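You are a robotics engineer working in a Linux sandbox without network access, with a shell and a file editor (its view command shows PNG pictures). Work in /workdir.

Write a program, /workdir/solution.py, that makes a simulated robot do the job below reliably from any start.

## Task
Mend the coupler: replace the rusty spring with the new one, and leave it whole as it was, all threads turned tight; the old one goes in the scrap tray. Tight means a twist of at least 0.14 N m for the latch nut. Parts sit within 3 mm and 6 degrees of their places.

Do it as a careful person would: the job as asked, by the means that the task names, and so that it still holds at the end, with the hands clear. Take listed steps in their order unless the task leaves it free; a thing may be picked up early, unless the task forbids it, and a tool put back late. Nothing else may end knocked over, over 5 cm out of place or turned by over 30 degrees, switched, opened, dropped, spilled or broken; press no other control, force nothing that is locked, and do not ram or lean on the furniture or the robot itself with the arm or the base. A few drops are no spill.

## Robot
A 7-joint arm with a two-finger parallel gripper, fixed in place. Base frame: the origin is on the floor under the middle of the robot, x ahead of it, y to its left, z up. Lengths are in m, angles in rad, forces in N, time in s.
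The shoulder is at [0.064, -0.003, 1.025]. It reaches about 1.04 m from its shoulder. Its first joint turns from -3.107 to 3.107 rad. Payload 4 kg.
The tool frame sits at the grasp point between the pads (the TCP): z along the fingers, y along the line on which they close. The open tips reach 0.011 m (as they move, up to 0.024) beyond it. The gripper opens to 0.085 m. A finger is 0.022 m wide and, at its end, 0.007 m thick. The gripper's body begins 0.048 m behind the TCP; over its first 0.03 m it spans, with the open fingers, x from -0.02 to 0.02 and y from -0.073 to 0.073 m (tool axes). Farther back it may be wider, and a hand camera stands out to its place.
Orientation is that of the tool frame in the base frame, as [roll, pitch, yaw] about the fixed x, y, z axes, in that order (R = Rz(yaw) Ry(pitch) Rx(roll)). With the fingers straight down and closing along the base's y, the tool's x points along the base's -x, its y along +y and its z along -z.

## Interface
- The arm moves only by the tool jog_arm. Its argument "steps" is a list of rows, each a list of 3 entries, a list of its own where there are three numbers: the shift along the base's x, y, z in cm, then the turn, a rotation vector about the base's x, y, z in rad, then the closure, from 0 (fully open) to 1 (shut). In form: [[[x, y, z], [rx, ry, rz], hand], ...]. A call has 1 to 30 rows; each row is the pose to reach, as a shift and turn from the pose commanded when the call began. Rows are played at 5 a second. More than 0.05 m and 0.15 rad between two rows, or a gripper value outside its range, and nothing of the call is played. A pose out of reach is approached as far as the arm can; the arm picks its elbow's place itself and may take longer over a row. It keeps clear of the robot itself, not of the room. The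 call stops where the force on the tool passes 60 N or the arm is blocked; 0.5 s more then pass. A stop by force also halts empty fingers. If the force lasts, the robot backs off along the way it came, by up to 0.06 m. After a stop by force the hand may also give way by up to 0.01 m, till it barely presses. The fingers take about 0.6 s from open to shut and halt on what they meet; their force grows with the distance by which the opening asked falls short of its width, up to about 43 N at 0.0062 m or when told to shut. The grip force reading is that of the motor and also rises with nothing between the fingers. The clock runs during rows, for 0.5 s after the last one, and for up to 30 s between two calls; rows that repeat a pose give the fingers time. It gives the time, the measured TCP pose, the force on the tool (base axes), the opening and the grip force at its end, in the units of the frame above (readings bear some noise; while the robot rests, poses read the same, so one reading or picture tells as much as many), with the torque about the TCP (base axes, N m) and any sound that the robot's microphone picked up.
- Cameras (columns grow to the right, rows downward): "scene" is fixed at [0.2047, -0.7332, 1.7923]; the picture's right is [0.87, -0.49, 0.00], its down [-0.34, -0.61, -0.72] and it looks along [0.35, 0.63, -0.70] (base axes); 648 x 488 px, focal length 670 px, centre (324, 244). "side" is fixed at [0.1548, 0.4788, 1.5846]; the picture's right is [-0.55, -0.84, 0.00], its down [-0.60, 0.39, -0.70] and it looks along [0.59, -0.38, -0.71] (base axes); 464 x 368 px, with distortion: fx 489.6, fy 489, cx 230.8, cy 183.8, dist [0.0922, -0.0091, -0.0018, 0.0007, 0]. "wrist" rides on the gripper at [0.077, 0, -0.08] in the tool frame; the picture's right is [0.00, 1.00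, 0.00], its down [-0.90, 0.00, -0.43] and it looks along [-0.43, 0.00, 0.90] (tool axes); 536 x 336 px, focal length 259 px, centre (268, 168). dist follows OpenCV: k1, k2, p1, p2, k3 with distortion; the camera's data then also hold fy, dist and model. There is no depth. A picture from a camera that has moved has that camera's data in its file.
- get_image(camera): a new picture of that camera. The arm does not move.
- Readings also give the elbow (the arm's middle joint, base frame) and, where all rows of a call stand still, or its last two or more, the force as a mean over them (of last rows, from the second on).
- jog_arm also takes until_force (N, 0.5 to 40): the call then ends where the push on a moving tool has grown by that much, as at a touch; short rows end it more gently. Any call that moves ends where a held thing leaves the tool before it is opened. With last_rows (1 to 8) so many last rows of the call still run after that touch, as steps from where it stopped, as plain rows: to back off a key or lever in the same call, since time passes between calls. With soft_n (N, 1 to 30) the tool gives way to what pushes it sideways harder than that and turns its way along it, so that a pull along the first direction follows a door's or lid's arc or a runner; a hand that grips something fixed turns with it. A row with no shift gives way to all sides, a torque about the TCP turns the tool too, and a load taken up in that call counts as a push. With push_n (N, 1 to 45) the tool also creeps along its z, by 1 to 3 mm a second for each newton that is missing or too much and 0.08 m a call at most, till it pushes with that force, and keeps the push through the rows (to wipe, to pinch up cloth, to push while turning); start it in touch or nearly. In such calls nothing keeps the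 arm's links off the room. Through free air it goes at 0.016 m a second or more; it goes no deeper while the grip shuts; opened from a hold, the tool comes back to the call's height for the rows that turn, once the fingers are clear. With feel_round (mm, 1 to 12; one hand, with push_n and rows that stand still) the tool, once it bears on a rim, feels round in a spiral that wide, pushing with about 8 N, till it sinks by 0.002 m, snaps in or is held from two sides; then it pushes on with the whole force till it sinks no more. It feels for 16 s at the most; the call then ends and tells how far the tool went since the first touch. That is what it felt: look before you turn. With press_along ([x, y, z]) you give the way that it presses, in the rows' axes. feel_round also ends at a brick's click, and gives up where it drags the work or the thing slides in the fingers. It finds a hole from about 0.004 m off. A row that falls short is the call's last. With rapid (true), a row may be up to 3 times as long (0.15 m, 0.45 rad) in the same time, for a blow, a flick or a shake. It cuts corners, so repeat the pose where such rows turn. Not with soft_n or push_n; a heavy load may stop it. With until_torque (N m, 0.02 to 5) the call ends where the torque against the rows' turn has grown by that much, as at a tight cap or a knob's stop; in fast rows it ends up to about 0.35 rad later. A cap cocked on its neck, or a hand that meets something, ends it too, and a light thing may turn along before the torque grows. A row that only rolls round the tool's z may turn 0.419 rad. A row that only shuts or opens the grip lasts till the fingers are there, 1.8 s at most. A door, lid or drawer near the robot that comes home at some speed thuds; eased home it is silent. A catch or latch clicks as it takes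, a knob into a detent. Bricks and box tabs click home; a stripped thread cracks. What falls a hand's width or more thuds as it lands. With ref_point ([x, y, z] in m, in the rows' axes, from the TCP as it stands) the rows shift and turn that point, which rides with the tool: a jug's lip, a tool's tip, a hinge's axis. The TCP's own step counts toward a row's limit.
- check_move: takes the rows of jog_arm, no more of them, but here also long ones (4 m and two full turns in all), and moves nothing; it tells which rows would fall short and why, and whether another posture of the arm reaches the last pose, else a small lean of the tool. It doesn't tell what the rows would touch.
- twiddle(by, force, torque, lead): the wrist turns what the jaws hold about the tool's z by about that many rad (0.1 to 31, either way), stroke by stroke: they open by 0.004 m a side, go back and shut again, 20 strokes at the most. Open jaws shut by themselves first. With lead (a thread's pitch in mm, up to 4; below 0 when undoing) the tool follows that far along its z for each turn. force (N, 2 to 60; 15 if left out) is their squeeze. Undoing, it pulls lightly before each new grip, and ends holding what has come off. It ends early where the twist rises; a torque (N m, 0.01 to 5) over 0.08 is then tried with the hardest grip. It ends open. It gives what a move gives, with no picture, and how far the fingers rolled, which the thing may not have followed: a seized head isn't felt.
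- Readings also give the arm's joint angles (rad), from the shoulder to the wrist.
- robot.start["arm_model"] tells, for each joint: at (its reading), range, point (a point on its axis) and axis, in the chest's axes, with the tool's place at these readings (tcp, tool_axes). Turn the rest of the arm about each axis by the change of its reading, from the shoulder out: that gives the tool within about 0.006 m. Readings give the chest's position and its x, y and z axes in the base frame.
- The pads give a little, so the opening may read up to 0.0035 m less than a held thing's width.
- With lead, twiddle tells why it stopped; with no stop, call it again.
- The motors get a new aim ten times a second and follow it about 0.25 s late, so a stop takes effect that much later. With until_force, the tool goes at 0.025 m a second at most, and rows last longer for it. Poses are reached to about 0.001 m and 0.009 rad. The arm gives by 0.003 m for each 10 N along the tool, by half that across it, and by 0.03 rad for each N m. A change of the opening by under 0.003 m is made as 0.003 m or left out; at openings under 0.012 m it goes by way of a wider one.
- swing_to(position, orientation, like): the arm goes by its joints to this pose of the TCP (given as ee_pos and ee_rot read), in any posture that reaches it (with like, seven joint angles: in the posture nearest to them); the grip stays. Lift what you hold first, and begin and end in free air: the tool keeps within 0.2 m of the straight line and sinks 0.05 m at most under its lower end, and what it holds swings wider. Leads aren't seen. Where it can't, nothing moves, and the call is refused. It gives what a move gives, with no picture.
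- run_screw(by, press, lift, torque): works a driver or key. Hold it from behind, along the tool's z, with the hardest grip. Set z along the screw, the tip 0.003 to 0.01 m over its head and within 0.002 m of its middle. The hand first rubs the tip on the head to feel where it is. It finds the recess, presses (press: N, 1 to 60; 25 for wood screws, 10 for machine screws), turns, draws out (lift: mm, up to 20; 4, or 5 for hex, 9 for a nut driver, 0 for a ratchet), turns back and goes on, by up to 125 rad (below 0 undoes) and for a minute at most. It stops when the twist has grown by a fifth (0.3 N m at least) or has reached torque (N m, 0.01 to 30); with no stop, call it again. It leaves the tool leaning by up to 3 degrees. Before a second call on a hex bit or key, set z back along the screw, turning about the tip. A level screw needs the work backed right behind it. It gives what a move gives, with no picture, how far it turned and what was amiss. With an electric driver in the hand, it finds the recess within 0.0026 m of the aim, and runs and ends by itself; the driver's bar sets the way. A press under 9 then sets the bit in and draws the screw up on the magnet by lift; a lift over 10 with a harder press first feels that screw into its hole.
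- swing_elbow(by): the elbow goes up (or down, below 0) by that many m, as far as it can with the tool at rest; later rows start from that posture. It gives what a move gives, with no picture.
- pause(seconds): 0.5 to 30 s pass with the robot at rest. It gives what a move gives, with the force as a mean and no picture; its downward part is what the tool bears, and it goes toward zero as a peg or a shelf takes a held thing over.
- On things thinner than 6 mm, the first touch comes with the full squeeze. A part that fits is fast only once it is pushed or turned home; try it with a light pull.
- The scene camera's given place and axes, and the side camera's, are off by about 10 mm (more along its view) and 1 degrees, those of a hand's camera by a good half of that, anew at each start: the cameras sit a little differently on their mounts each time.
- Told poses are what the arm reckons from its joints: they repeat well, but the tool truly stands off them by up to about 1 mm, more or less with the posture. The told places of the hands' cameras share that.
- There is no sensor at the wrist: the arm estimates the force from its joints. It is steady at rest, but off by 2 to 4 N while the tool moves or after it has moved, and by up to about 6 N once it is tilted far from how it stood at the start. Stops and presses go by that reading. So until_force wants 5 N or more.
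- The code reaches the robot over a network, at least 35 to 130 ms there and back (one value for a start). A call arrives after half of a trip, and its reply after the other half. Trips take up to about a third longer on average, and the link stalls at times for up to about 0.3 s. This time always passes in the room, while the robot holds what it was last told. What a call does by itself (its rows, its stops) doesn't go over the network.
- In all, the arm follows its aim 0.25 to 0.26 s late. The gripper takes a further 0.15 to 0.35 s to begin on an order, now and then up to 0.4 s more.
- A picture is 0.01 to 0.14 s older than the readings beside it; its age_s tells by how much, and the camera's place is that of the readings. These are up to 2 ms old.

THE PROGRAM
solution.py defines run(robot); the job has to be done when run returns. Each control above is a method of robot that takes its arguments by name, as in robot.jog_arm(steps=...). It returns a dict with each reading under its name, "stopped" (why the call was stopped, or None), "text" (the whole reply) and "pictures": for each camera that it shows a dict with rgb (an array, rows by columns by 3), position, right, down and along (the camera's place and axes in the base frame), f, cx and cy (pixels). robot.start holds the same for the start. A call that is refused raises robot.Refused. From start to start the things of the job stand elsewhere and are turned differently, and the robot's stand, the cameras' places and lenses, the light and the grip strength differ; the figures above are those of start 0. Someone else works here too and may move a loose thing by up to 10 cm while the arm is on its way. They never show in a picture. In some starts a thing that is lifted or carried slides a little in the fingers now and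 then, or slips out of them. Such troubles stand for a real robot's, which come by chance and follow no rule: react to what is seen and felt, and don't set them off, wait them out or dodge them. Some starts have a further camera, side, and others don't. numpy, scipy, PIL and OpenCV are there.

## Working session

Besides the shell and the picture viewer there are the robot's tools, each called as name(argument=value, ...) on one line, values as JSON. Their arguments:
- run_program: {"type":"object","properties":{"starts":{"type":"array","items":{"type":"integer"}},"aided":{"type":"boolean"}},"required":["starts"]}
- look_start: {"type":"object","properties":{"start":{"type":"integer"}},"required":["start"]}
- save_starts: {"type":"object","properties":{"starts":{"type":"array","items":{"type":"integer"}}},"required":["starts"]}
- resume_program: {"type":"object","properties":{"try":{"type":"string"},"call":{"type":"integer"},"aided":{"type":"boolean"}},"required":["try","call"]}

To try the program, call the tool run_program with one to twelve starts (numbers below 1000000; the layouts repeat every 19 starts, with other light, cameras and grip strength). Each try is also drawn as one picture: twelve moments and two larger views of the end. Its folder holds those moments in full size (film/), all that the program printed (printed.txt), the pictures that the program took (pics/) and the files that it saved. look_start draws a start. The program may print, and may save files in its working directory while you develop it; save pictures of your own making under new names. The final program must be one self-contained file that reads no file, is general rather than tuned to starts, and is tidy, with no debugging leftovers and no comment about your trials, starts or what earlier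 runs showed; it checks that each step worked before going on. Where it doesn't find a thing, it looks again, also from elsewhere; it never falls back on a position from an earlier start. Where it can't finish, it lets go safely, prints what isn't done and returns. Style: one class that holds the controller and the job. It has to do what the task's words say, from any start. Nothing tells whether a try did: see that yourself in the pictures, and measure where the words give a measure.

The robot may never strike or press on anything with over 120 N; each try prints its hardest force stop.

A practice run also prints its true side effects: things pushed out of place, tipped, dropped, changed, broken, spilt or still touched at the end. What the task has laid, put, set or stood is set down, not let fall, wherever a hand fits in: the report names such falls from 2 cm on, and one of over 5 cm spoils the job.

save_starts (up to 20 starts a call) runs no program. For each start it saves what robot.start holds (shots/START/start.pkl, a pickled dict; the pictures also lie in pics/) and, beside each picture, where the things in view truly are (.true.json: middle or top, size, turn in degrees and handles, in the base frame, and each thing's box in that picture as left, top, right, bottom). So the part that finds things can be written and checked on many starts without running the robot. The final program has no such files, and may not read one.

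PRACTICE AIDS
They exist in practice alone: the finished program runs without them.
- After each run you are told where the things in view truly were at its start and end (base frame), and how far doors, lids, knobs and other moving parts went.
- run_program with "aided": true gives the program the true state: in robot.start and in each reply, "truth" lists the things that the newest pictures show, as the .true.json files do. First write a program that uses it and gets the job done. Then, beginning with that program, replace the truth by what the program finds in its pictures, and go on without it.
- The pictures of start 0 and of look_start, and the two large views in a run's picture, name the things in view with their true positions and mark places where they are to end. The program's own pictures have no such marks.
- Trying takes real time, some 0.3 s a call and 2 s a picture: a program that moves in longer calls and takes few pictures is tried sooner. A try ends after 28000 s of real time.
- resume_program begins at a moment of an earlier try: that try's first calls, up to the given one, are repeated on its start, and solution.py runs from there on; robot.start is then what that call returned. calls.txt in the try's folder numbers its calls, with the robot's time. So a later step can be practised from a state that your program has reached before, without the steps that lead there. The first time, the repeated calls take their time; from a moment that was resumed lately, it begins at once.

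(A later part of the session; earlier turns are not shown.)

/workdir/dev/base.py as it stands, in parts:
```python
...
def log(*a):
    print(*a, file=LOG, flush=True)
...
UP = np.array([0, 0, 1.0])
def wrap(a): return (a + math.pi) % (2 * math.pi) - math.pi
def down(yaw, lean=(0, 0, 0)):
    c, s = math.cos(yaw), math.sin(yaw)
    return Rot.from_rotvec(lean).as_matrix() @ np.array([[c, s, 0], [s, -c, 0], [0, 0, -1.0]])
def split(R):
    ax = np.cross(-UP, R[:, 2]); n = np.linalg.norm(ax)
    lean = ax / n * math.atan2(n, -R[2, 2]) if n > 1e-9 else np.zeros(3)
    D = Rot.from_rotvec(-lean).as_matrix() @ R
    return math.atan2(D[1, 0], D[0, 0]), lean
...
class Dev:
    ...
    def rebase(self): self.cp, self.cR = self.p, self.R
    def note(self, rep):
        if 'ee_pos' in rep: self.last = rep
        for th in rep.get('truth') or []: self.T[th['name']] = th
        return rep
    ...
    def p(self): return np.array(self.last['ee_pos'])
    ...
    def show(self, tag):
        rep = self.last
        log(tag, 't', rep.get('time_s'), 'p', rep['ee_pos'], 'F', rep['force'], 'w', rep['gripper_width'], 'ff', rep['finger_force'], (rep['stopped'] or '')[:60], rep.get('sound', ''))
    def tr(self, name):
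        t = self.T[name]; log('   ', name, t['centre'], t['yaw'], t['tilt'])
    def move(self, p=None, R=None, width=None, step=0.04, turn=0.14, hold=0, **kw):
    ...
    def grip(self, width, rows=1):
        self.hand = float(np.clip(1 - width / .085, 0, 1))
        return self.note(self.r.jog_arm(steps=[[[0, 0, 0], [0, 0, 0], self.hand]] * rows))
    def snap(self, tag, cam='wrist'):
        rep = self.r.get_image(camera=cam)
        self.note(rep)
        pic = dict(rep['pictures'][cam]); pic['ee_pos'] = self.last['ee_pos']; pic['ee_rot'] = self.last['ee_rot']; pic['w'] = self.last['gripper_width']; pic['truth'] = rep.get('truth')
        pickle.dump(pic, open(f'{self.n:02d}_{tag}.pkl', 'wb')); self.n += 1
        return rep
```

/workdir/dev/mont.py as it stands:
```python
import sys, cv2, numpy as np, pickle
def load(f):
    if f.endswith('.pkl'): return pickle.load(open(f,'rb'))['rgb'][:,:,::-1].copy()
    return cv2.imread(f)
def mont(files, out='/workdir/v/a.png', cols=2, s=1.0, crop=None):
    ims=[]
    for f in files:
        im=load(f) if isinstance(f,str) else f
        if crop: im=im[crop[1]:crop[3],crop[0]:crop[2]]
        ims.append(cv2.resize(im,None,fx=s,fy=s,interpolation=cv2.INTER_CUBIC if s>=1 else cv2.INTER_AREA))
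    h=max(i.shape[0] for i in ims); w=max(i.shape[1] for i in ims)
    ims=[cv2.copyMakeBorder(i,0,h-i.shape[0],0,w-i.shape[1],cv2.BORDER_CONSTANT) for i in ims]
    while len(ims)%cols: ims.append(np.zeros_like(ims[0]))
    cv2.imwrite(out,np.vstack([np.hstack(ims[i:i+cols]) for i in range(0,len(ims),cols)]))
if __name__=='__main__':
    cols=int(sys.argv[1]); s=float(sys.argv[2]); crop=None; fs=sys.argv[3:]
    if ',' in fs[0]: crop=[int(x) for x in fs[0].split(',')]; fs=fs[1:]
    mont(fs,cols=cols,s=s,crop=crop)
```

```bash
cd /workdir; for r in 002 003 004 005; do echo $r; stat -c '%y %n' runs/${r}_start11/solution.py runs/${r}_start11/*.pkl runs/${r}_start11/film.png 2>/dev/null| sed -E 's/^[0-9-]+ ([0-9:]+)\.[0-9]+ \+0000 runs\/[^/]*\//\1 /' | tr '\n' ';'; echo; done; R=runs/005_start11; python3 dev/mont.py 4 1.8 160,90,360,290 $R/00*.pkl $R/03*.pkl $R/04*.pkl $R/05*.pkl $R/11*.pkl $R/12*.pkl $R/15*.pkl $R/16*.pkl $R/17*.pkl $R/18*.pkl $R/21*.pkl $R/23*.pkl
```

```text
002
08:58:43 solution.py;08:58:51 00_hi.pkl;08:58:53 01_mid.pkl;08:58:55 02_low.pkl;08:58:59 03_low90.pkl;08:59:09 04_low180.pkl;08:59:28 05_shut.pkl;08:59:48 06_spr.pkl;08:59:51 07_spr.pkl;00:00:00 film.png;
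003
09:02:06 solution.py;09:04:53 00_atnut.pkl;09:10:13 01_tw.pkl;09:15:20 02_tw.pkl;09:20:24 03_tw.pkl;09:21:12 04_tw.pkl;00:00:00 film.png;
004
09:23:40 solution.py;00:00:00 film.png;
005
09:28:26 solution.py;09:51:40 00_nut_held.pkl;09:51:58 01_nut_held2.pkl;09:52:13 02_nut_rel.pkl;09:52:17 03_nut_parked.pkl;09:52:37 04_washer.pkl;09:53:04 05_washer_grip.pkl;09:53:15 06_washer_held.pkl;09:53:26 07_washer_held2.pkl;09:53:36 08_washer_rel.pkl;09:53:40 09_washer_parked.pkl;09:53:58 10_clamp.pkl;09:54:17 11_clamp_grip.pkl;09:54:51 12_clamp_held.pkl;09:55:26 13_clamp_held2.pkl;09:55:51 14_clamp_rel.pkl;09:55:55 15_clamp_parked.pkl;09:56:09 16_spring.pkl;09:56:25 17_spring_grip.pkl;09:56:51 18_rusty_held.pkl;09:57:10 19_rusty_held2.pkl;09:57:22 20_rusty_rel.pkl;09:57:26 21_rusty_parked.pkl;09:57:39 22_stud.pkl;09:57:43 23_stud.pkl;00:00:00 film.png;
```

View /workdir/v/a.png

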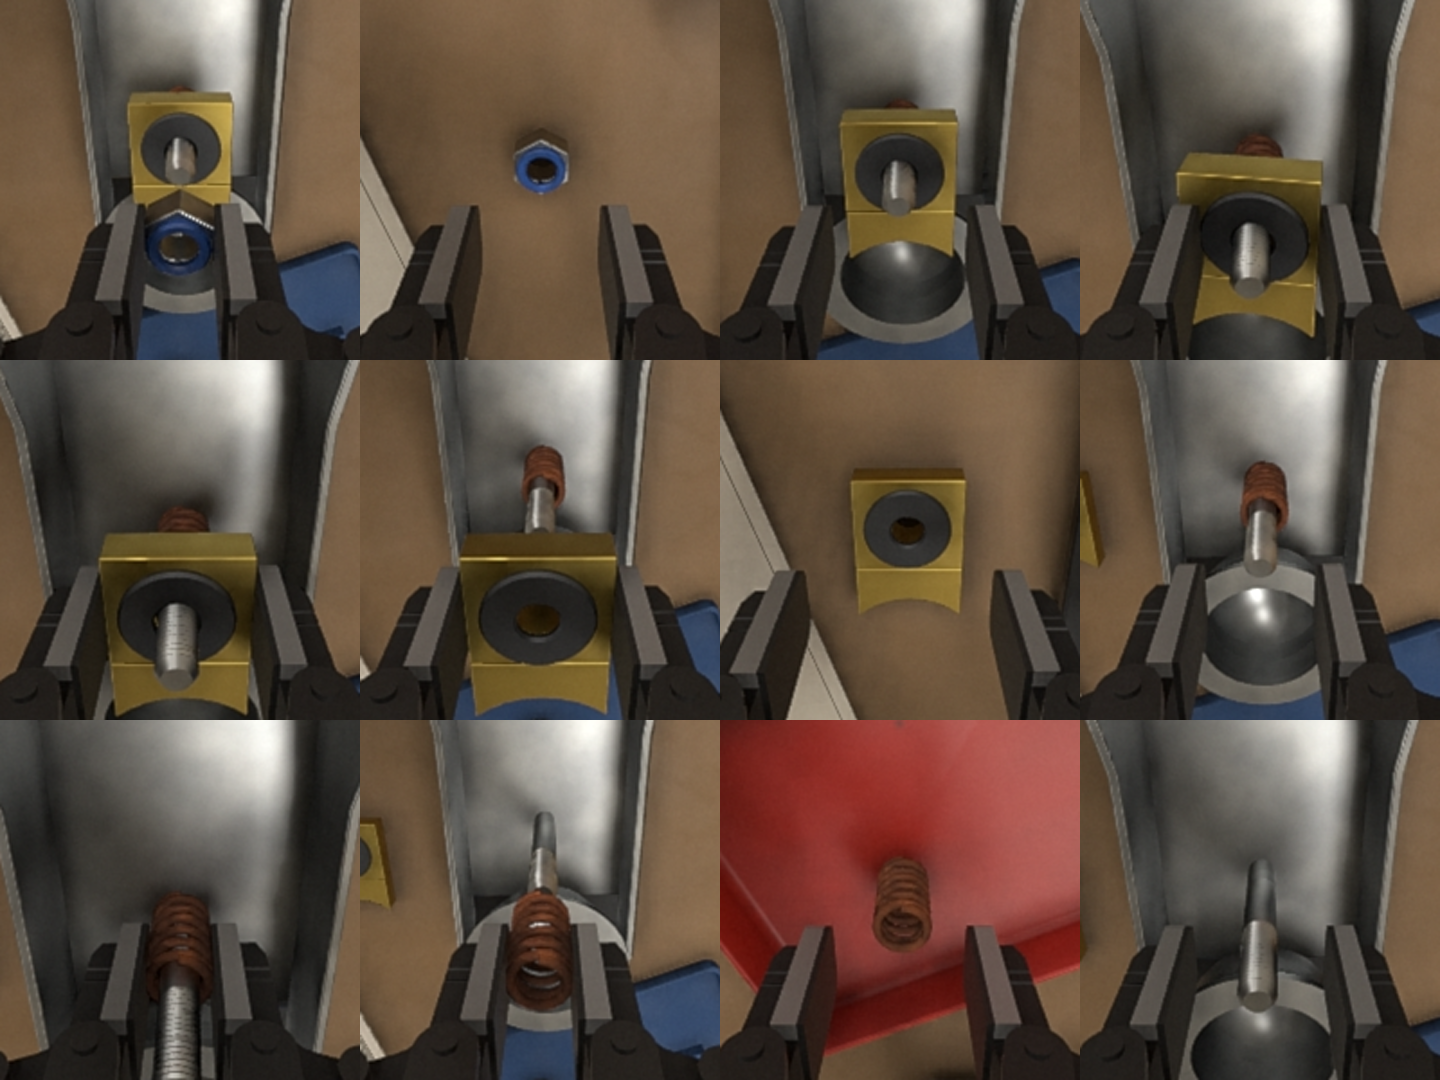

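```bash
cd /workdir && cat >> dev/base.py <<'EOF'
    def roll_to(self, az):
        a0, l0 = split(self.cR); q7 = self.last['joint angles'][6]
        dl = wrap(az - a0); best = min([dl, dl + 2 * math.pi, dl - 2 * math.pi], key=lambda x: abs(q7 + x))
        n = int(math.ceil(abs(best) / 0.41)); ax = -self.cR[:, 2]
        if n:
            self.note(self.r.jog_arm(steps=[[[0, 0, 0], (ax * best * i / n).tolist(), self.hand] for i in range(1, n + 1)]))
            self.cR = Rot.from_rotvec(ax * best).as_matrix() @ self.cR
def radial(p): return math.atan2(p[1], p[0] - .06)
def lean_for(p, least=0.0, L=0.72):
    a = radial(p); u = np.array([math.cos(a), math.sin(a), 0]); th = least
    while np.linalg.norm(np.array(p) - 0.3095 * (u * math.sin(th) - UP * math.cos(th)) - [0.06, 0, 1.025]) > L and th < 1: th += 0.005
    return np.cross(-UP, u) * th
EOF
cat > dev/e5.py <<'EOF'
def run(robot):
    d = Dev(robot)
    json.dump(d.T, open('truth0.json', 'w'))
    nut = np.array(d.T['latch nut']['centre']); a = math.radians(d.T['ball coupler']['yaw'])
    at = lambda xy, z: np.array([xy[0], xy[1], z])
    ra = radial(nut); u = np.array([math.cos(ra), math.sin(ra), 0])
    def view(p, az, tag, least=0.0):
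        d.move(p, down(az, lean_for(p, least)), hold=1); d.show(tag); log('    ', d.last['joint angles'], (d.p - p) * 1000); d.snap(tag)
    d.move(at(d.p, max(d.p[2], 1.08))); d.roll_to(radial(d.p)); d.show('rolled')
    view(at(nut - 0.08 * u, 1.07), ra, 'over', 0.44)
    view(at(nut, 0.95), ra, 'out')
    d.roll_to(a + math.pi); view(at(nut, 0.95), a + math.pi, 'ballhi')
    view(at(nut, 0.885), a + math.pi, 'balllo')
    d.roll_to(a); d.show('rolled'); view(at(nut, 0.885), a, 'taillo')
    view(at(nut, 0.95), a, 'tailhi')
    s = np.array(d.T['new spring']['centre'])
    view(at(s, 0.93), radial(s), 'sprhi')
    s = np.array(d.T['new spring']['centre'])
    view(at(s, 0.815), radial(s), 'sprlo')
    d.move(at(s, 0.93), down(radial(s), lean_for(at(s, 0.93))))
    s = np.array(d.T['scrap']['top'])
    view(at(s, 0.93), radial(s), 'scrap', 0.3)
    json.dump(d.T, open('truth1.json', 'w'))
EOF
cat dev/base.py dev/e5.py > solution.py
```

```text
(no output)
```

run_program(starts=[0,1,4,5,7,14], aided=true)

```text
start 0: the program ran to its end; ended at 29 s after 23 calls; force stops 0; side effects: none; picture: runs/006_start0/film.png
truly, at the start (base frame, m): ball coupler middle [0.675, 0.103, 0.798], turned -103.0 degrees; new spring middle [0.754, 0.336, 0.761], turned -93.0 degrees; ball clamp middle [0.682, 0.131, 0.83], turned -103.0 degrees; latch washer middle [0.68, 0.122, 0.837], turned -103.0 degrees; latch nut middle [0.68, 0.122, 0.846], turned -103.0 degrees; rusty spring middle [0.68, 0.122, 0.807], turned -103.0 degrees; scrap top [0.696, -0.165, 0.744], turned -88.0 degrees
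truly, at the end (base frame, m): ball coupler middle [0.675, 0.103, 0.798], turned -103.0 degrees; new spring middle [0.754, 0.336, 0.761], turned -93.0 degrees; ball clamp middle [0.682, 0.131, 0.83], turned -103.0 degrees; latch washer middle [0.68, 0.122, 0.837], turned -103.0 degrees; latch nut middle [0.68, 0.122, 0.846], turned -103.0 degrees; rusty spring middle [0.68, 0.122, 0.807], turned -103.0 degrees; scrap top [0.696, -0.165, 0.744], turned -88.0 degrees; scrap tray middle [0.696, -0.165, 0.754], turned -88.0 degrees; brown bullet plug middle [0.727, -0.299, 0.746], turned 90.0 degrees; brown bullet plug middle [0.727, -0.331, 0.746], turned 90.0 degrees; green bullet plug middle [0.727, -0.354, 0.746], turned 90.0 degrees; brown test lead middle [0.854, -0.315, 0.742]; green bullet plug middle [0.727, -0.386, 0.746], turned 90.0 degrees; green test lead middle [0.854, -0.37, 0.742]; leg eye middle [0.42, -0.03, 0.752], turned -95.0 degrees; coupler leaflet middle [0.954, 0.1, 0.873], turned -89.0 degrees

start 1: the program ran to its end; ended at 30 s after 23 calls; force stops 0; side effects: none; picture: runs/006_start1/film.png
truly, at the start (base frame, m): ball coupler middle [0.463, -0.444, 0.798], turned 40.0 degrees; new spring middle [0.258, -0.568, 0.761], turned 43.0 degrees; ball clamp middle [0.44, -0.463, 0.83], turned 40.0 degrees; latch washer middle [0.448, -0.457, 0.837], turned 40.0 degrees; latch nut middle [0.448, -0.457, 0.846], turned 40.0 degrees; rusty spring middle [0.448, -0.457, 0.807], turned 40.0 degrees; scrap top [0.674, -0.282, 0.744], turned 53.0 degrees; brown test lead middle [0.644, -0.057, 0.742]; tow bar swivel fork middle [0.366, 0.394, 0.985], turned to -0.0 degrees (shut 0.0, open 90.0); green test lead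 middle [0.683, -0.018, 0.742]; coupler leaflet middle [0.275, -0.281, 0.873], turned 47.0 degrees
truly, at the end (base frame, m): ball coupler middle [0.463, -0.444, 0.798], turned 40.0 degrees; new spring middle [0.258, -0.568, 0.761], turned 43.0 degrees; ball clamp middle [0.44, -0.463, 0.83], turned 40.0 degrees; latch washer middle [0.448, -0.457, 0.837], turned 40.0 degrees; latch nut middle [0.448, -0.457, 0.846], turned 40.0 degrees; rusty spring middle [0.448, -0.457, 0.807], turned 40.0 degrees; scrap top [0.674, -0.282, 0.744], turned 53.0 degrees; scrap tray middle [0.674, -0.282, 0.754], turned 53.0 degrees; brown bullet plug middle [0.723, -0.158, 0.746], turned -135.0 degrees; brown bullet plug middle [0.745, -0.136, 0.746], turned -135.0 degrees; green bullet plug middle [0.762, -0.119, 0.746], turned -135.0 degrees; green bullet plug middle [0.784, -0.097, 0.746], turned -135.0 degrees; brown test lead middle [0.644, -0.057, 0.742]; green test lead middle [0.683, -0.018, 0.742]; leg eye middle [0.75, -0.566, 0.752], turned 40.0 degrees; coupler leaflet middle [0.275, -0.281, 0.873], turned 47.0 degrees
truly, parts that move: tow bar swivel fork turns from 0 (shut) to 90 (open) degrees: -0 at the start, -0 to -0 on the way, -0 at the end

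start 4: the program ran to its end; ended at 29 s after 23 calls; force stops 0; side effects: none; picture: runs/006_start4/film.png
truly, at the start (base frame, m): ball coupler middle [0.644, -0.254, 0.798], turned 102.0 degrees; new spring middle [0.588, -0.485, 0.761], turned 94.0 degrees; ball clamp middle [0.65, -0.283, 0.83], turned 102.0 degrees; latch washer middle [0.649, -0.274, 0.837], turned 102.0 degrees; latch nut middle [0.649, -0.274, 0.846], turned 102.0 degrees; rusty spring middle [0.649, -0.274, 0.807], turned 102.0 degrees; scrap top [0.671, 0.027, 0.744], turned 100.0 degrees; coupler leaflet middle [0.389, -0.25, 0.873], turned 90.0 degrees
truly, at the end (base frame, m): ball coupler middle [0.644, -0.254, 0.798], turned 102.0 degrees; new spring middle [0.588, -0.485, 0.761], turned 94.0 degrees; ball clamp middle [0.65, -0.283, 0.83], turned 102.0 degrees; latch washer middle [0.649, -0.274, 0.837], turned 102.0 degrees; latch nut middle [0.649, -0.274, 0.846], turned 102.0 degrees; rusty spring middle [0.649, -0.274, 0.807], turned 102.0 degrees; scrap top [0.671, 0.027, 0.744], turned 100.0 degrees; scrap tray middle [0.671, 0.027, 0.754], turned 100.0 degrees; brown bullet plug middle [0.623, 0.149, 0.746], turned -90.0 degrees; brown bullet plug middle [0.623, 0.181, 0.746], turned -90.0 degrees; green bullet plug middle [0.623, 0.204, 0.746], turned -90.0 degrees; green bullet plug middle [0.623, 0.236, 0.746], turned -90.0 degrees; brown test lead middle [0.496, 0.165, 0.742]; green test lead middle [0.496, 0.22, 0.742]; leg eye middle [0.93, -0.12, 0.752], turned 85.0 degrees; coupler leaflet middle [0.389, -0.25, 0.873], turned 90.0 degrees

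start 5: the program ran to its end; ended at 30 s after 23 calls; force stops 0; side effects: none; picture: runs/006_start5/film.png
truly, at the start (base frame, m): ball coupler middle [0.59, 0.41, 0.798], turned 140.0 degrees; new spring middle [0.703, 0.211, 0.761], turned 132.0 degrees; ball clamp middle [0.613, 0.391, 0.83], turned 140.0 degrees; latch washer middle [0.605, 0.397, 0.837], turned 140.0 degrees; latch nut middle [0.605, 0.397, 0.846], turned 140.0 degrees; rusty spring middle [0.605, 0.397, 0.807], turned 140.0 degrees; scrap top [0.401, 0.584, 0.744], turned 141.0 degrees; coupler leaflet middle [0.439, 0.196, 0.873], turned 135.0 degrees
truly, at the end (base frame, m): ball coupler middle [0.59, 0.41, 0.798], turned 140.0 degrees; new spring middle [0.703, 0.211, 0.761], turned 132.0 degrees; ball clamp middle [0.613, 0.391, 0.83], turned 140.0 degrees; latch washer middle [0.605, 0.397, 0.837], turned 140.0 degrees; latch nut middle [0.605, 0.397, 0.846], turned 140.0 degrees; rusty spring middle [0.605, 0.397, 0.807], turned 140.0 degrees; scrap top [0.401, 0.584, 0.744], turned 141.0 degrees; scrap tray middle [0.401, 0.584, 0.754], turned 141.0 degrees; brown bullet plug middle [0.3, 0.652, 0.746], turned -45.0 degrees; brown bullet plug middle [0.277, 0.675, 0.746], turned -45.0 degrees; green bullet plug middle [0.261, 0.691, 0.746], turned -45.0 degrees; brown test lead middle [0.199, 0.574, 0.742]; green bullet plug middle [0.238, 0.713, 0.746], turned -45.0 degrees; green test lead middle [0.16, 0.613, 0.742]; leg eye middle [0.707, 0.679, 0.752], turned 130.0 degrees; coupler leaflet middle [0.439, 0.196, 0.873], turned 135.0 degrees

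start 7: the program ran to its end; ended at 28 s after 23 calls; force stops 0; side effects: none; picture: runs/006_start7/film.png
truly, at the start (base frame, m): ball coupler middle [0.511, -0.481, 0.798], turned 43.0 degrees; new spring middle [0.286, -0.627, 0.761], turned 59.0 degrees; ball clamp middle [0.489, -0.501, 0.83], turned 43.0 degrees; latch washer middle [0.496, -0.495, 0.837], turned 43.0 degrees; latch nut middle [0.496, -0.495, 0.846], turned 43.0 degrees; rusty spring middle [0.496, -0.495, 0.807], turned 43.0 degrees; scrap top [0.665, -0.284, 0.744], turned 41.0 degrees; coupler leaflet middle [0.308, -0.319, 0.873], turned 47.0 degrees; scrap tray middle [0.665, -0.284, 0.754], turned 41.0 degrees
truly, at the end (base frame, m): ball coupler middle [0.511, -0.481, 0.798], turned 43.0 degrees; new spring middle [0.286, -0.627, 0.761], turned 59.0 degrees; ball clamp middle [0.489, -0.501, 0.83], turned 43.0 degrees; latch washer middle [0.496, -0.495, 0.837], turned 43.0 degrees; latch nut middle [0.496, -0.495, 0.846], turned 43.0 degrees; rusty spring middle [0.496, -0.495, 0.807], turned 43.0 degrees; scrap top [0.665, -0.284, 0.744], turned 41.0 degrees; scrap tray middle [0.665, -0.284, 0.754], turned 41.0 degrees; brown bullet plug middle [0.758, -0.194, 0.746], turned -135.0 degrees; brown bullet plug middle [0.781, -0.171, 0.746], turned -135.0 degrees; green bullet plug middle [0.797, -0.155, 0.746], turned -135.0 degrees; brown test lead middle [0.68, -0.093, 0.742]; green bullet plug middle [0.819, -0.132, 0.746], turned -135.0 degrees; green test lead middle [0.719, -0.054, 0.742]; coupler leaflet middle [0.308, -0.319, 0.873], turned 47.0 degrees; leg eye middle [0.785, -0.601, 0.752], turned 40.0 degrees

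start 14: the program ran to its end; ended at 30 s after 23 calls; force stops 0; side effects: none; picture: runs/006_start14/film.png
truly, at the start (base frame, m): ball coupler middle [0.667, 0.051, 0.798], turned 67.0 degrees; new spring middle [0.589, -0.173, 0.761], turned 89.0 degrees; ball clamp middle [0.655, 0.024, 0.83], turned 67.0 degrees; latch washer middle [0.659, 0.032, 0.837], turned 67.0 degrees; latch nut middle [0.659, 0.032, 0.846], turned 67.0 degrees; rusty spring middle [0.659, 0.032, 0.807], turned 67.0 degrees; scrap top [0.668, 0.32, 0.744], turned 90.0 degrees; coupler leaflet middle [0.388, 0.068, 0.873], turned 90.0 degrees
truly, at the end (base frame, m): ball coupler middle [0.667, 0.051, 0.798], turned 67.0 degrees; new spring middle [0.589, -0.173, 0.761], turned 89.0 degrees; ball clamp middle [0.655, 0.024, 0.83], turned 67.0 degrees; latch washer middle [0.659, 0.032, 0.837], turned 67.0 degrees; latch nut middle [0.659, 0.032, 0.846], turned 67.0 degrees; rusty spring middle [0.659, 0.032, 0.807], turned 67.0 degrees; scrap top [0.668, 0.32, 0.744], turned 90.0 degrees; scrap tray middle [0.668, 0.32, 0.754], turned 90.0 degrees; brown bullet plug middle [0.623, 0.449, 0.746], turned -90.0 degrees; brown bullet plug middle [0.623, 0.481, 0.746], turned -90.0 degrees; green bullet plug middle [0.623, 0.504, 0.746], turned -90.0 degrees; green bullet plug middle [0.623, 0.536, 0.746], turned -90.0 degrees; brown test lead middle [0.496, 0.465, 0.742]; green test lead middle [0.496, 0.52, 0.742]; leg eye middle [0.93, 0.18, 0.752], turned 85.0 degrees; coupler leaflet middle [0.388, 0.068, 0.873], turned 90.0 degrees
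```

```bash
cd /workdir; for r in runs/00[6-9]* runs/01*; do echo $r $(stat -c '%y' $r/solution.py $r/truth1.json | cut -c12-19); done; cat runs/006*/log.txt | cut -c1-130
```

```text
runs/006_start0 10:03:27 10:05:02
runs/006_start1 10:02:23 10:04:04
runs/006_start14 10:02:23 10:04:07
runs/006_start4 10:03:29 10:05:06
runs/006_start5 10:02:23 10:04:04
runs/006_start7 10:02:23 10:04:02
runs/01*
rolled t 4.0 p [0.2484, 0.2837, 1.1401] F [1.5, 0.0, -0.1] w 0.0851 ff 0.0  
over t 7.1 p [0.6021, 0.1058, 1.0701] F [1.2, 1.6, -0.1] w 0.0851 ff 0.0  
     [0.463, 0.281, 0.365, 1.56, -0.161, 0.878, 0.134] [ 0.5948 -0.7543  0.1   ]
out t 8.8 p [0.6801, 0.1221, 0.9497] F [2.8, -0.3, -0.8] w 0.0851 ff 0.2  
     [0.307, 0.874, 0.318, 0.829, -0.243, 1.471, 0.119] [ 0.1  0.1 -0.3]
ballhi t 11.2 p [0.6802, 0.1225, 0.9497] F [1.9, -0.9, 0.1] w 0.0851 ff 0.1  
     [0.003, 0.922, -0.552, 0.819, 0.433, 1.487, 0.948] [ 0.2  0.5 -0.3]
balllo t 12.4 p [0.68, 0.1218, 0.8849] F [1.5, 0.0, -0.7] w 0.0851 ff 0.0  
     [-0.012, 0.965, -0.534, 0.946, 0.445, 1.326, 0.918] [ 0.  -0.2 -0.1]
rolled t 15.7 p [0.6797, 0.1218, 0.8854] F [2.0, 0.7, 0.5] w 0.0851 ff 0.0  
taillo t 16.7 p [0.6795, 0.1223, 0.8854] F [2.1, 0.5, 0.6] w 0.0851 ff 0.2  
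     [0.569, 1.047, 1.03, 0.988, -0.84, 1.47, -1.562] [-0.5  0.3  0.4]
tailhi t 17.9 p [0.68, 0.121, 0.9508] F [2.7, 0.5, -1.0] w 0.0851 ff 0.0  
     [0.529, 0.984, 1.03, 0.857, -0.798, 1.609, -1.62] [ 0.  -1.   0.8]
sprhi t 22.3 p [0.7535, 0.337, 0.9299] F [0.9, 0.4, -0.9] w 0.0851 ff 0.1  
     [0.576, 1.131, 0.703, 0.428, -0.668, 1.412, 0.152] [-0.5  1.  -0.1]
sprlo t 23.9 p [0.7542, 0.3357, 0.8153] F [1.6, 1.2, -1.2] w 0.0851 ff 0.1  
     [0.567, 1.278, 0.66, 0.445, -0.66, 1.319, 0.157] [ 0.2 -0.3  0.3]
scrap t 28.9 p [0.696, -0.1654, 0.9292] F [2.7, 1.6, -0.4] w 0.0851 ff 0.0  
     [0.162, 0.82, 0.853, 1.267, -0.745, 1.045, 0.475] [ 0.  -0.4 -0.8]
rolled t 4.4 p [0.4611, 0.0044, 1.1074] F [0.2, 0.8, -0.4] w 0.0852 ff 0.0  
over t 8.1 p [0.3966, -0.3961, 1.07] F [1.1, 1.2, -1.8] w 0.0852 ff 0.1  
     [-0.031, 0.311, 1.121, 1.674, -0.464, 0.927, 0.407] [ 0.377  -0.0848  0.    ]
out t 10.4 p [0.4476, -0.4568, 0.95] F [0.9, 1.6, -1.5] w 0.0852 ff 0.0  
     [-0.503, 0.873, 0.892, 1.042, -0.644, 1.484, 0.374] [-0.4  0.2  0. ]
ballhi t 13.7 p [0.4479, -0.4569, 0.9503] F [0.4, 1.2, -1.4] w 0.0852 ff 0.1  
     [-0.414, 0.977, 1.218, 1.049, -0.894, 1.6, -1.08] [-0.1  0.1  0.3]
balllo t 15.0 p [0.4478, -0.4567, 0.8847] F [1.4, 0.1, 0.1] w 0.0852 ff 0.0  
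     [-0.396, 1.04, 1.171, 1.162, -0.925, 1.464, -1.031] [-0.2  0.3 -0.3]
rolled t 17.9 p [0.4478, -0.4572, 0.8851] F [1.1, 0.3, -0.9] w 0.0852 ff 0.1  
taillo t 18.8 p [0.448, -0.4567, 0.8848] F [0.5, -0.5, -1.3] w 0.0852 ff 0.3  
     [-1.293, 1.072, -1.121, 1.115, 0.927, 1.435, 1.04] [ 0.   0.3 -0.2]
tailhi t 20.0 p [0.4482, -0.4571, 0.9503] F [0.3, 0.4, -2.3] w 0.0852 ff 0.1  
     [-1.267, 0.998, -1.131, 0.998, 0.866, 1.56, 1.103] [ 0.2 -0.1  0.3]
sprhi t 23.6 p [0.2577, -0.5683, 0.9297] F [2.5, 0.4, -0.4] w 0.0852 ff 0.0  
     [-1.564, 0.916, -0.812, 1.03, 0.618, 1.412, -0.347] [-0.3 -0.3 -0.3]
sprlo t 25.0 p [0.2583, -0.5679, 0.8146] F [0.9, 1.1, -0.3] w 0.0852 ff 0.1  
     [-1.571, 1.038, -0.754, 1.182, 0.691, 1.171, -0.417] [ 0.3  0.1 -0.4]
scrap t 29.9 p [0.6744, -0.282, 0.9301] F [1.1, 0.5, -0.6] w 0.0852 ff 0.1  
     [-0.815, 0.923, -0.902, 1.134, 0.831, 1.107, -0.476] [0.4 0.  0.1]
rolled t 4.3 p [0.4521, 0.0858, 1.1041] F [0.0, -1.6, -0.4] w 0.0853 ff 0.1  
over t 6.1 p [0.5786, 0.0272, 1.0708] F [-0.2, 0.1, 1.3] w 0.0853 ff 0.0  
     [0.846, 0.288, 1.051, 1.672, -0.419, 0.915, 0.375] [-0.5139 -0.5323  0.8   ]
out t 7.8 p [0.659, 0.0321, 0.9496] F [0.2, 0.7, -0.3] w 0.0853 ff 0.0  
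     [0.408, 0.862, 0.853, 1.042, -0.609, 1.466, 0.358] [ 0.   0.1 -0.4]
ballhi t 11.7 p [0.6595, 0.0325, 0.95] F [-0.4, -0.8, 0.9] w 0.0853 ff 0.1  
     [0.513, 0.991, 1.248, 1.045, -0.918, 1.616, -1.522] [0.5 0.5 0. ]
balllo t 13.1 p [0.6586, 0.032, 0.8848] F [0.7, 1.2, 0.9] w 0.0853 ff 0.1  
     [0.532, 1.052, 1.201, 1.161, -0.949, 1.48, -1.471] [-0.4  0.  -0.2]
rolled t 16.2 p [0.6588, 0.0312, 0.8858] F [-0.1, 0.9, 0.0] w 0.0853 ff 0.0  
taillo t 17.2 p [0.6587, 0.0327, 0.8848] F [0.1, 1.0, 0.6] w 0.0853 ff 0.0  
     [-0.361, 1.058, -1.082, 1.11, 0.894, 1.422, 0.604] [-0.3  0.7 -0.2]
tailhi t 18.6 p [0.6585, 0.0325, 0.9509] F [-0.4, 0.7, 0.2] w 0.0853 ff 0.1  
     [-0.337, 0.984, -1.093, 0.997, 0.836, 1.548, 0.663] [-0.5  0.5  0.9]
sprhi t 21.7 p [0.5886, -0.1739, 0.9299] F [1.1, 0.4, 1.2] w 0.0853 ff 0.2  
     [-0.733, 0.833, -0.866, 1.246, 0.62, 1.325, -0.421] [-0.4 -0.9 -0.1]
sprlo t 23.2 p [0.5895, -0.1727, 0.815] F [-0.6, 0.9, 0.2] w 0.0853 ff 0.0  
     [-0.717, 0.97, -0.794, 1.386, 0.726, 1.086, -0.508] [0.5 0.3 0. ]
scrap t 29.5 p [0.6681, 0.3198, 0.9297] F [0.0, 0.7, 1.2] w 0.0853 ff 0.2  
     [0.105, 0.958, -0.937, 1.08, 0.86, 1.14, -0.461] [ 0.1 -0.2 -0.3]
rolled t 3.9 p [0.3232, -0.2805, 1.1217] F [-1.4, 0.8, 0.9] w 0.0851 ff 0.0  
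over t 6.0 p [0.5768, -0.24, 1.07] F [-1.7, 2.8, -0.5] w 0.0851 ff 0.0  
     [-1.134, 0.576, -1.189, 1.457, 0.757, 1.086, -0.557] [0.3355 0.2568 0.    ]
out t 7.8 p [0.6487, -0.2738, 0.9494] F [-0.1, 2.4, -0.2] w 0.0851 ff 0.1  
     [-0.682, 1.058, -0.955, 0.689, 0.794, 1.628, -0.298] [-0.3  0.2 -0.6]
ballhi t 10.1 p [0.6485, -0.2738, 0.9501] F [0.4, 1.3, 0.4] w 0.0851 ff 0.1  
     [-0.522, 0.939, -0.274, 0.702, 0.216, 1.518, -1.014] [-0.5  0.2  0.1]
balllo t 11.4 p [0.6489, -0.2747, 0.8845] F [0.0, 0.3, -0.4] w 0.0851 ff 0.0  
     [-0.531, 0.974, -0.258, 0.841, 0.216, 1.346, -1.026] [-0.1 -0.7 -0.5]
rolled t 15.0 p [0.649, -0.2748, 0.8856] F [-0.7, 0.8, -0.2] w 0.0851 ff 0.0  
taillo t 16.0 p [0.6491, -0.2747, 0.8849] F [-0.4, 1.0, -0.3] w 0.0851 ff 0.0  
     [-0.728, 1.121, -0.974, 0.819, 0.84, 1.499, 1.854] [ 0.1 -0.7 -0.1]
tailhi t 17.2 p [0.6492, -0.2737, 0.9504] F [-1.0, 0.2, -0.1] w 0.0851 ff 0.0  
     [-0.682, 1.063, -0.97, 0.679, 0.805, 1.639, 1.915] [0.2 0.3 0.4]
sprhi t 22.1 p [0.5878, -0.4853, 0.9304] F [-1.0, 0.4, 0.3] w 0.0851 ff 0.0  
     [-0.843, 1.141, -0.618, 0.391, 0.569, 1.58, -0.122] [-0.2 -0.3  0.4]
sprlo t 23.6 p [0.5878, -0.4849, 0.815] F [-0.6, 0.9, -0.1] w 0.0851 ff 0.1  
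     [-0.846, 1.3, -0.628, 0.41, 0.604, 1.491, -0.133] [-0.2  0.1  0. ]
scrap t 28.4 p [0.6709, 0.0273, 0.9303] F [1.2, 0.5, 0.2] w 0.0851 ff 0.0  
     [-0.401, 0.761, -0.824, 1.414, 0.726, 0.949, -0.51] [-0.1  0.3  0.3]
rolled t 4.4 p [0.4505, 0.0958, 1.097] F [-0.4, 1.1, -0.1] w 0.0851 ff 0.0  
over t 6.6 p [0.5403, 0.3501, 1.0698] F [0.9, 0.0, -0.1] w 0.0851 ff 0.0  
     [1.272, 0.517, 1.07, 1.428, -0.651, 1.065, 0.478] [-0.037   0.2031 -0.2   ]
out t 8.7 p [0.6049, 0.3968, 0.9496] F [-1.0, -0.6, -0.2] w 0.0851 ff 0.1  
     [0.815, 1.073, 0.876, 0.522, -0.749, 1.702, 0.209] [-0.1 -0.2 -0.4]
ballhi t 11.9 p [0.6053, 0.3966, 0.9503] F [-0.2, -0.2, -0.2] w 0.0851 ff 0.0  
     [0.841, 1.103, 1.056, 0.518, -0.904, 1.744, -1.087] [ 0.3 -0.4  0.3]
balllo t 13.2 p [0.6047, 0.3966, 0.8854] F [0.4, -0.1, -0.1] w 0.0851 ff 0.0  
     [0.901, 1.141, 1.031, 0.703, -0.892, 1.583, -1.012] [-0.3 -0.4  0.4]
rolled t 16.7 p [0.6051, 0.3971, 0.885] F [0.5, 0.0, 0.9] w 0.0851 ff 0.0  
taillo t 17.8 p [0.6052, 0.3971, 0.8854] F [0.5, 0.1, 0.8] w 0.0851 ff 0.1  
     [0.415, 1.152, -0.878, 0.654, 0.785, 1.536, 1.543] [0.2 0.1 0.4]
tailhi t 19.1 p [0.6051, 0.3966, 0.9499] F [0.1, 0.3, -0.1] w 0.0851 ff 0.0  
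     [0.478, 1.119, -0.864, 0.457, 0.763, 1.709, 1.621] [ 0.1 -0.4 -0.1]
sprhi t 23.3 p [0.7026, 0.2105, 0.9297] F [0.5, 1.1, -0.2] w 0.0851 ff 0.0  
     [0.183, 1.084, -0.6, 0.527, 0.522, 1.604, -0.154] [-0.4 -0.5 -0.3]
sprlo t 24.9 p [0.7024, 0.211, 0.8145] F [0.0, 0.0, 0.5] w 0.0851 ff 0.1  
     [0.138, 1.168, -0.6, 0.749, 0.562, 1.337, -0.223] [-0.6  0.  -0.5]
scrap t 29.6 p [0.4012, 0.5844, 0.9298] F [1.3, -0.6, 0.0] w 0.0851 ff 0.1  
     [0.709, 0.881, -0.761, 1.131, 0.703, 1.061, -0.41] [ 0.2  0.4 -0.2]
rolled t 3.8 p [0.3607, -0.2789, 1.0799] F [-0.4, -0.5, 1.2] w 0.0851 ff 0.1  
over t 5.6 p [0.4431, -0.4352, 1.0698] F [2.0, 2.0, 1.4] w 0.0851 ff 0.0  
     [-1.545, 0.642, -1.269, 1.424, 0.859, 1.148, -0.609] [-0.0224 -0.233  -0.2   ]
out t 7.5 p [0.4963, -0.4947, 0.9501] F [-0.3, -1.2, 0.9] w 0.0851 ff 0.1  
     [-1.08, 1.096, -1.023, 0.616, 0.867, 1.67, -0.286] [0.3 0.3 0.1]
ballhi t 10.6 p [0.4959, -0.4948, 0.9499] F [0.8, -0.5, 0.7] w 0.0851 ff 0.0  
     [-0.836, 0.962, 0.054, 0.628, -0.044, 1.553, -1.522] [-0.1  0.2 -0.1]
balllo t 11.8 p [0.4961, -0.4956, 0.8847] F [0.2, -1.1, 1.9] w 0.0851 ff 0.2  
     [-0.831, 0.99, 0.058, 0.778, -0.049, 1.375, -1.517] [ 0.1 -0.6 -0.3]
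rolled t 15.5 p [0.4961, -0.4948, 0.8844] F [-0.1, -0.6, -0.1] w 0.0851 ff 0.0  
taillo t 16.5 p [0.4963, -0.4948, 0.8854] F [-0.1, -0.5, -0.5] w 0.0851 ff 0.0  
     [-1.098, 1.121, -0.894, 0.754, 0.782, 1.504, 1.283] [0.3 0.2 0.4]
tailhi t 17.8 p [0.4964, -0.495, 0.9503] F [0.6, 0.3, 1.5] w 0.0851 ff 0.0  
     [-1.051, 1.073, -0.885, 0.599, 0.752, 1.653, 1.347] [0.4 0.  0.3]
sprhi t 21.6 p [0.2858, -0.6272, 0.9299] F [0.0, -0.5, 0.6] w 0.0851 ff 0.1  
     [-1.377, 1.056, -0.611, 0.6, 0.52, 1.576, -0.178] [-0.2 -0.2 -0.1]
sprlo t 23.1 p [0.2852, -0.6271, 0.8148] F [0.2, -0.8, 2.0] w 0.0851 ff 0.1  
     [-1.422, 1.143, -0.607, 0.817, 0.569, 1.307, -0.25] [-0.8 -0.1 -0.2]
scrap t 27.9 p [0.665, -0.2834, 0.9297] F [0.6, 0.0, 0.5] w 0.0851 ff 0.0  
     [-0.785, 0.86, -0.759, 1.173, 0.696, 1.038, -0.421] [ 0.   0.6 -0.3]stat: cannot statx 'runs/01*/solution.py': No such file or directory
stat: cannot statx 'runs/01*/truth1.json': No such file or directory
```

```bash
cd /workdir && cat > dev/e6.py <<'EOF'
def run(robot):
    d = Dev(robot)
    S = np.array([0.6536, -0.0579]); a = math.radians(74); R = down(a)
    ex = np.array([math.cos(a), math.sin(a)]); ey = np.array([ex[1], -ex[0]])
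    at = lambda xy, z: np.array([xy[0], xy[1], z])
    def park(xy, z, wopen, tag, name):
        d.move(at(S, 0.91), step=0.008); d.move(at(S, 0.91), R)
        d.move(at(xy, 0.91), R); d.move(at(xy, z + 0.005), R)
        d.move(at(xy, z - 0.006), R, step=0.002, until_force=5); d.show(tag + ' down')
        d.grip(wopen); d.move(at(xy, 0.91), R); d.tr(name)
    def fetch(xy, z, wopen, tag, name):
        d.move(at(xy, 0.91), R, width=wopen); d.move(at(xy, z + 0.04), R, hold=1); d.snap(tag + '_pre'); d.move(at(xy, z), R, step=0.02); d.grip(0); d.show(tag + ' gripped')
        d.move(at(xy, z + 0.04), R, hold=1); d.snap(tag + '_held'); d.move(at(xy, 0.91), R); d.move(at(S, 0.92), R, hold=1); d.snap(tag + '_over'); d.tr(name)
    def insert(ztop, zend, offs, tag, name):
        for o in offs:
            xy = S + ex * o[0] / 1000 + ey * o[1] / 1000
            d.move(at(xy, ztop + 0.003), R)
            r = d.move(at(xy, ztop - 0.007), R, step=0.002, until_force=6); d.show(tag + ' try %s' % (o,)); log('      off', ((d.p[:2] - S) @ ex * 1000).round(1), ((d.p[:2] - S) @ ey * 1000).round(1), 'dz', ((d.p[2] - ztop) * 1000).round(1))
            d.snap(tag + '_try'); d.tr(name)
            if not r['stopped']: break
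            d.move(at(d.cp, ztop + 0.003), R)
        d.move(at(d.cp, zend - 0.004), R, step=0.004, until_force=6); d.show(tag + ' home'); d.tr(name)
    d.hand = 1.0
    N = [0.55, 0.10]; C = [0.54, -0.03]
    park(N, 0.768, 0.032, 'nut', 'latch nut')
    d.move(at(S, 0.91), R, width=0.05); d.move(at(S, 0.8255 + 0.023), R, step=0.02); d.grip(0); d.show('gripped')
    park(C, 0.7645, 0.05, 'clamp', 'ball clamp'); d.tr('latch washer')
    d.move(at(S, 0.91), R, width=0.03); d.move(at(S, 0.808 + 0.0245), R, step=0.02); d.grip(0); d.show('gripped')
    park([0.66, 0.20], 0.7865, 0.035, 'rusty', 'rusty spring')
    fetch([0.585, -0.283], 0.7865, 0.034, 'spring', 'new spring')
    insert(0.857 + 0.0425, 0.79 + 0.0425, [(3.5, 0), (2.5, 0), (1.5, 0), (0, 0)], 'spring', 'new spring')
    d.grip(0.03); d.move(at(S, 0.91), R, hold=1); d.snap('spring_on'); d.tr('new spring')
    fetch(C, 0.7645, 0.05, 'clamp', 'ball clamp')
    insert(0.857 + 0.0245, 0.824 + 0.0245, [(3, 0), (2, 0), (1.2, 0), (0, 0)], 'clamp', 'ball clamp')
    d.grip(0.05); d.move(at(S, 0.91), R, hold=1); d.snap('clamp_on'); d.tr('ball clamp'); d.tr('latch washer')
    fetch(N, 0.7675, 0.032, 'nut', 'latch nut')
    insert(0.857 + 0.0275, 0.845 + 0.0275, [(3, 0), (2, 0), (1.2, 0), (0, 0)], 'nut', 'latch nut')
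    d.snap('nut_on')
    z = d.p[2]
    d.grip(0.028); d.move(at(S, z), R); d.snap('nut_free'); d.tr('latch nut')
    def roll(by, dz, hand, **kw):
        n = int(math.ceil(abs(by) / 0.41))
        r = d.note(robot.jog_arm(steps=[[[0, 0, dz * 100 * i / n], [0, 0, by * i / n], hand] for i in range(1, n + 1)], **kw))
        d.show('roll %.2f' % by); log('      ', d.last['ft_torque'], d.last['joint angles'], d.last['ee_rot'])
    roll(math.pi / 3, 0, 0.67)
    for k in range(4):
        d.grip(0.015); d.show('closed')
        roll(-4 * math.pi / 3, -0.001, d.hand, **({'until_torque': 0.3} if k % 2 else {}))
        d.grip(0.028); d.snap('stroke'); d.tr('latch nut')
        roll(4 * math.pi / 3, 0, d.hand)
    roll(-2 * math.pi / 3, 0, d.hand)
    for k in range(2):
        r = d.note(robot.twiddle(by=31, force=25, lead=1.5, torque=0.2)); d.show('tw'); log(r['text'].split('chest axes')[1]); d.snap('tw'); d.tr('latch nut')
        if r['stopped']: break
    d.rebase(); d.hand = 0.6; d.move(at(S, 0.92), hold=1); d.snap('end')
EOF
cat dev/base.py dev/e6.py > solution.py
```

```text
(no output)
```

resume_program(try="runs/003_start11", call=77, aided=true)

```text
start 11: the program ran to its end; ended at 552 s after 119 calls; force stops 0; side effects: none; picture: runs/007_start11/film.png
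truly, at the start (base frame, m): ball coupler middle [0.659, -0.038, 0.798], turned 74.0 degrees; new spring middle [0.585, -0.283, 0.761], turned 98.0 degrees; ball clamp middle [0.651, -0.067, 0.83], turned 74.0 degrees; latch washer middle [0.654, -0.058, 0.837], turned 74.0 degrees; latch nut middle [0.654, -0.058, 0.846], turned 74.0 degrees; rusty spring middle [0.654, -0.058, 0.807], turned 74.0 degrees; scrap top [0.677, 0.222, 0.744], turned 99.0 degrees; coupler leaflet middle [0.391, -0.051, 0.873], turned 88.0 degrees; latch parts tray middle [0.632, -0.297, 0.746], turned 98.0 degrees
truly, at the end (base frame, m): ball coupler middle [0.659, -0.038, 0.798], turned 74.0 degrees; new spring middle [0.654, -0.057, 0.807], turned 99.0 degrees; ball clamp middle [0.651, -0.066, 0.83], turned 74.0 degrees; latch washer middle [0.653, -0.057, 0.837], turned 74.0 degrees; latch nut middle [0.654, -0.058, 0.846], turned 34.0 degrees; rusty spring middle [0.66, 0.2, 0.761], turned 74.0 degrees; scrap top [0.677, 0.222, 0.744], turned 99.0 degrees; coupler leaflet middle [0.391, -0.051, 0.873], turned 88.0 degrees; latch parts tray middle [0.632, -0.297, 0.746], turned 98.0 degrees; scrap tray middle [0.677, 0.222, 0.754], turned 99.0 degrees; leg eye middle [0.93, 0.08, 0.752], turned 85.0 degrees; blue bullet plug middle [0.623, -0.434, 0.746], turned -90.0 degrees; blue bullet plug middle [0.623, -0.466, 0.746], turned -90.0 degrees; brown bullet plug middle [0.623, 0.349, 0.746], turned -90.0 degrees
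```

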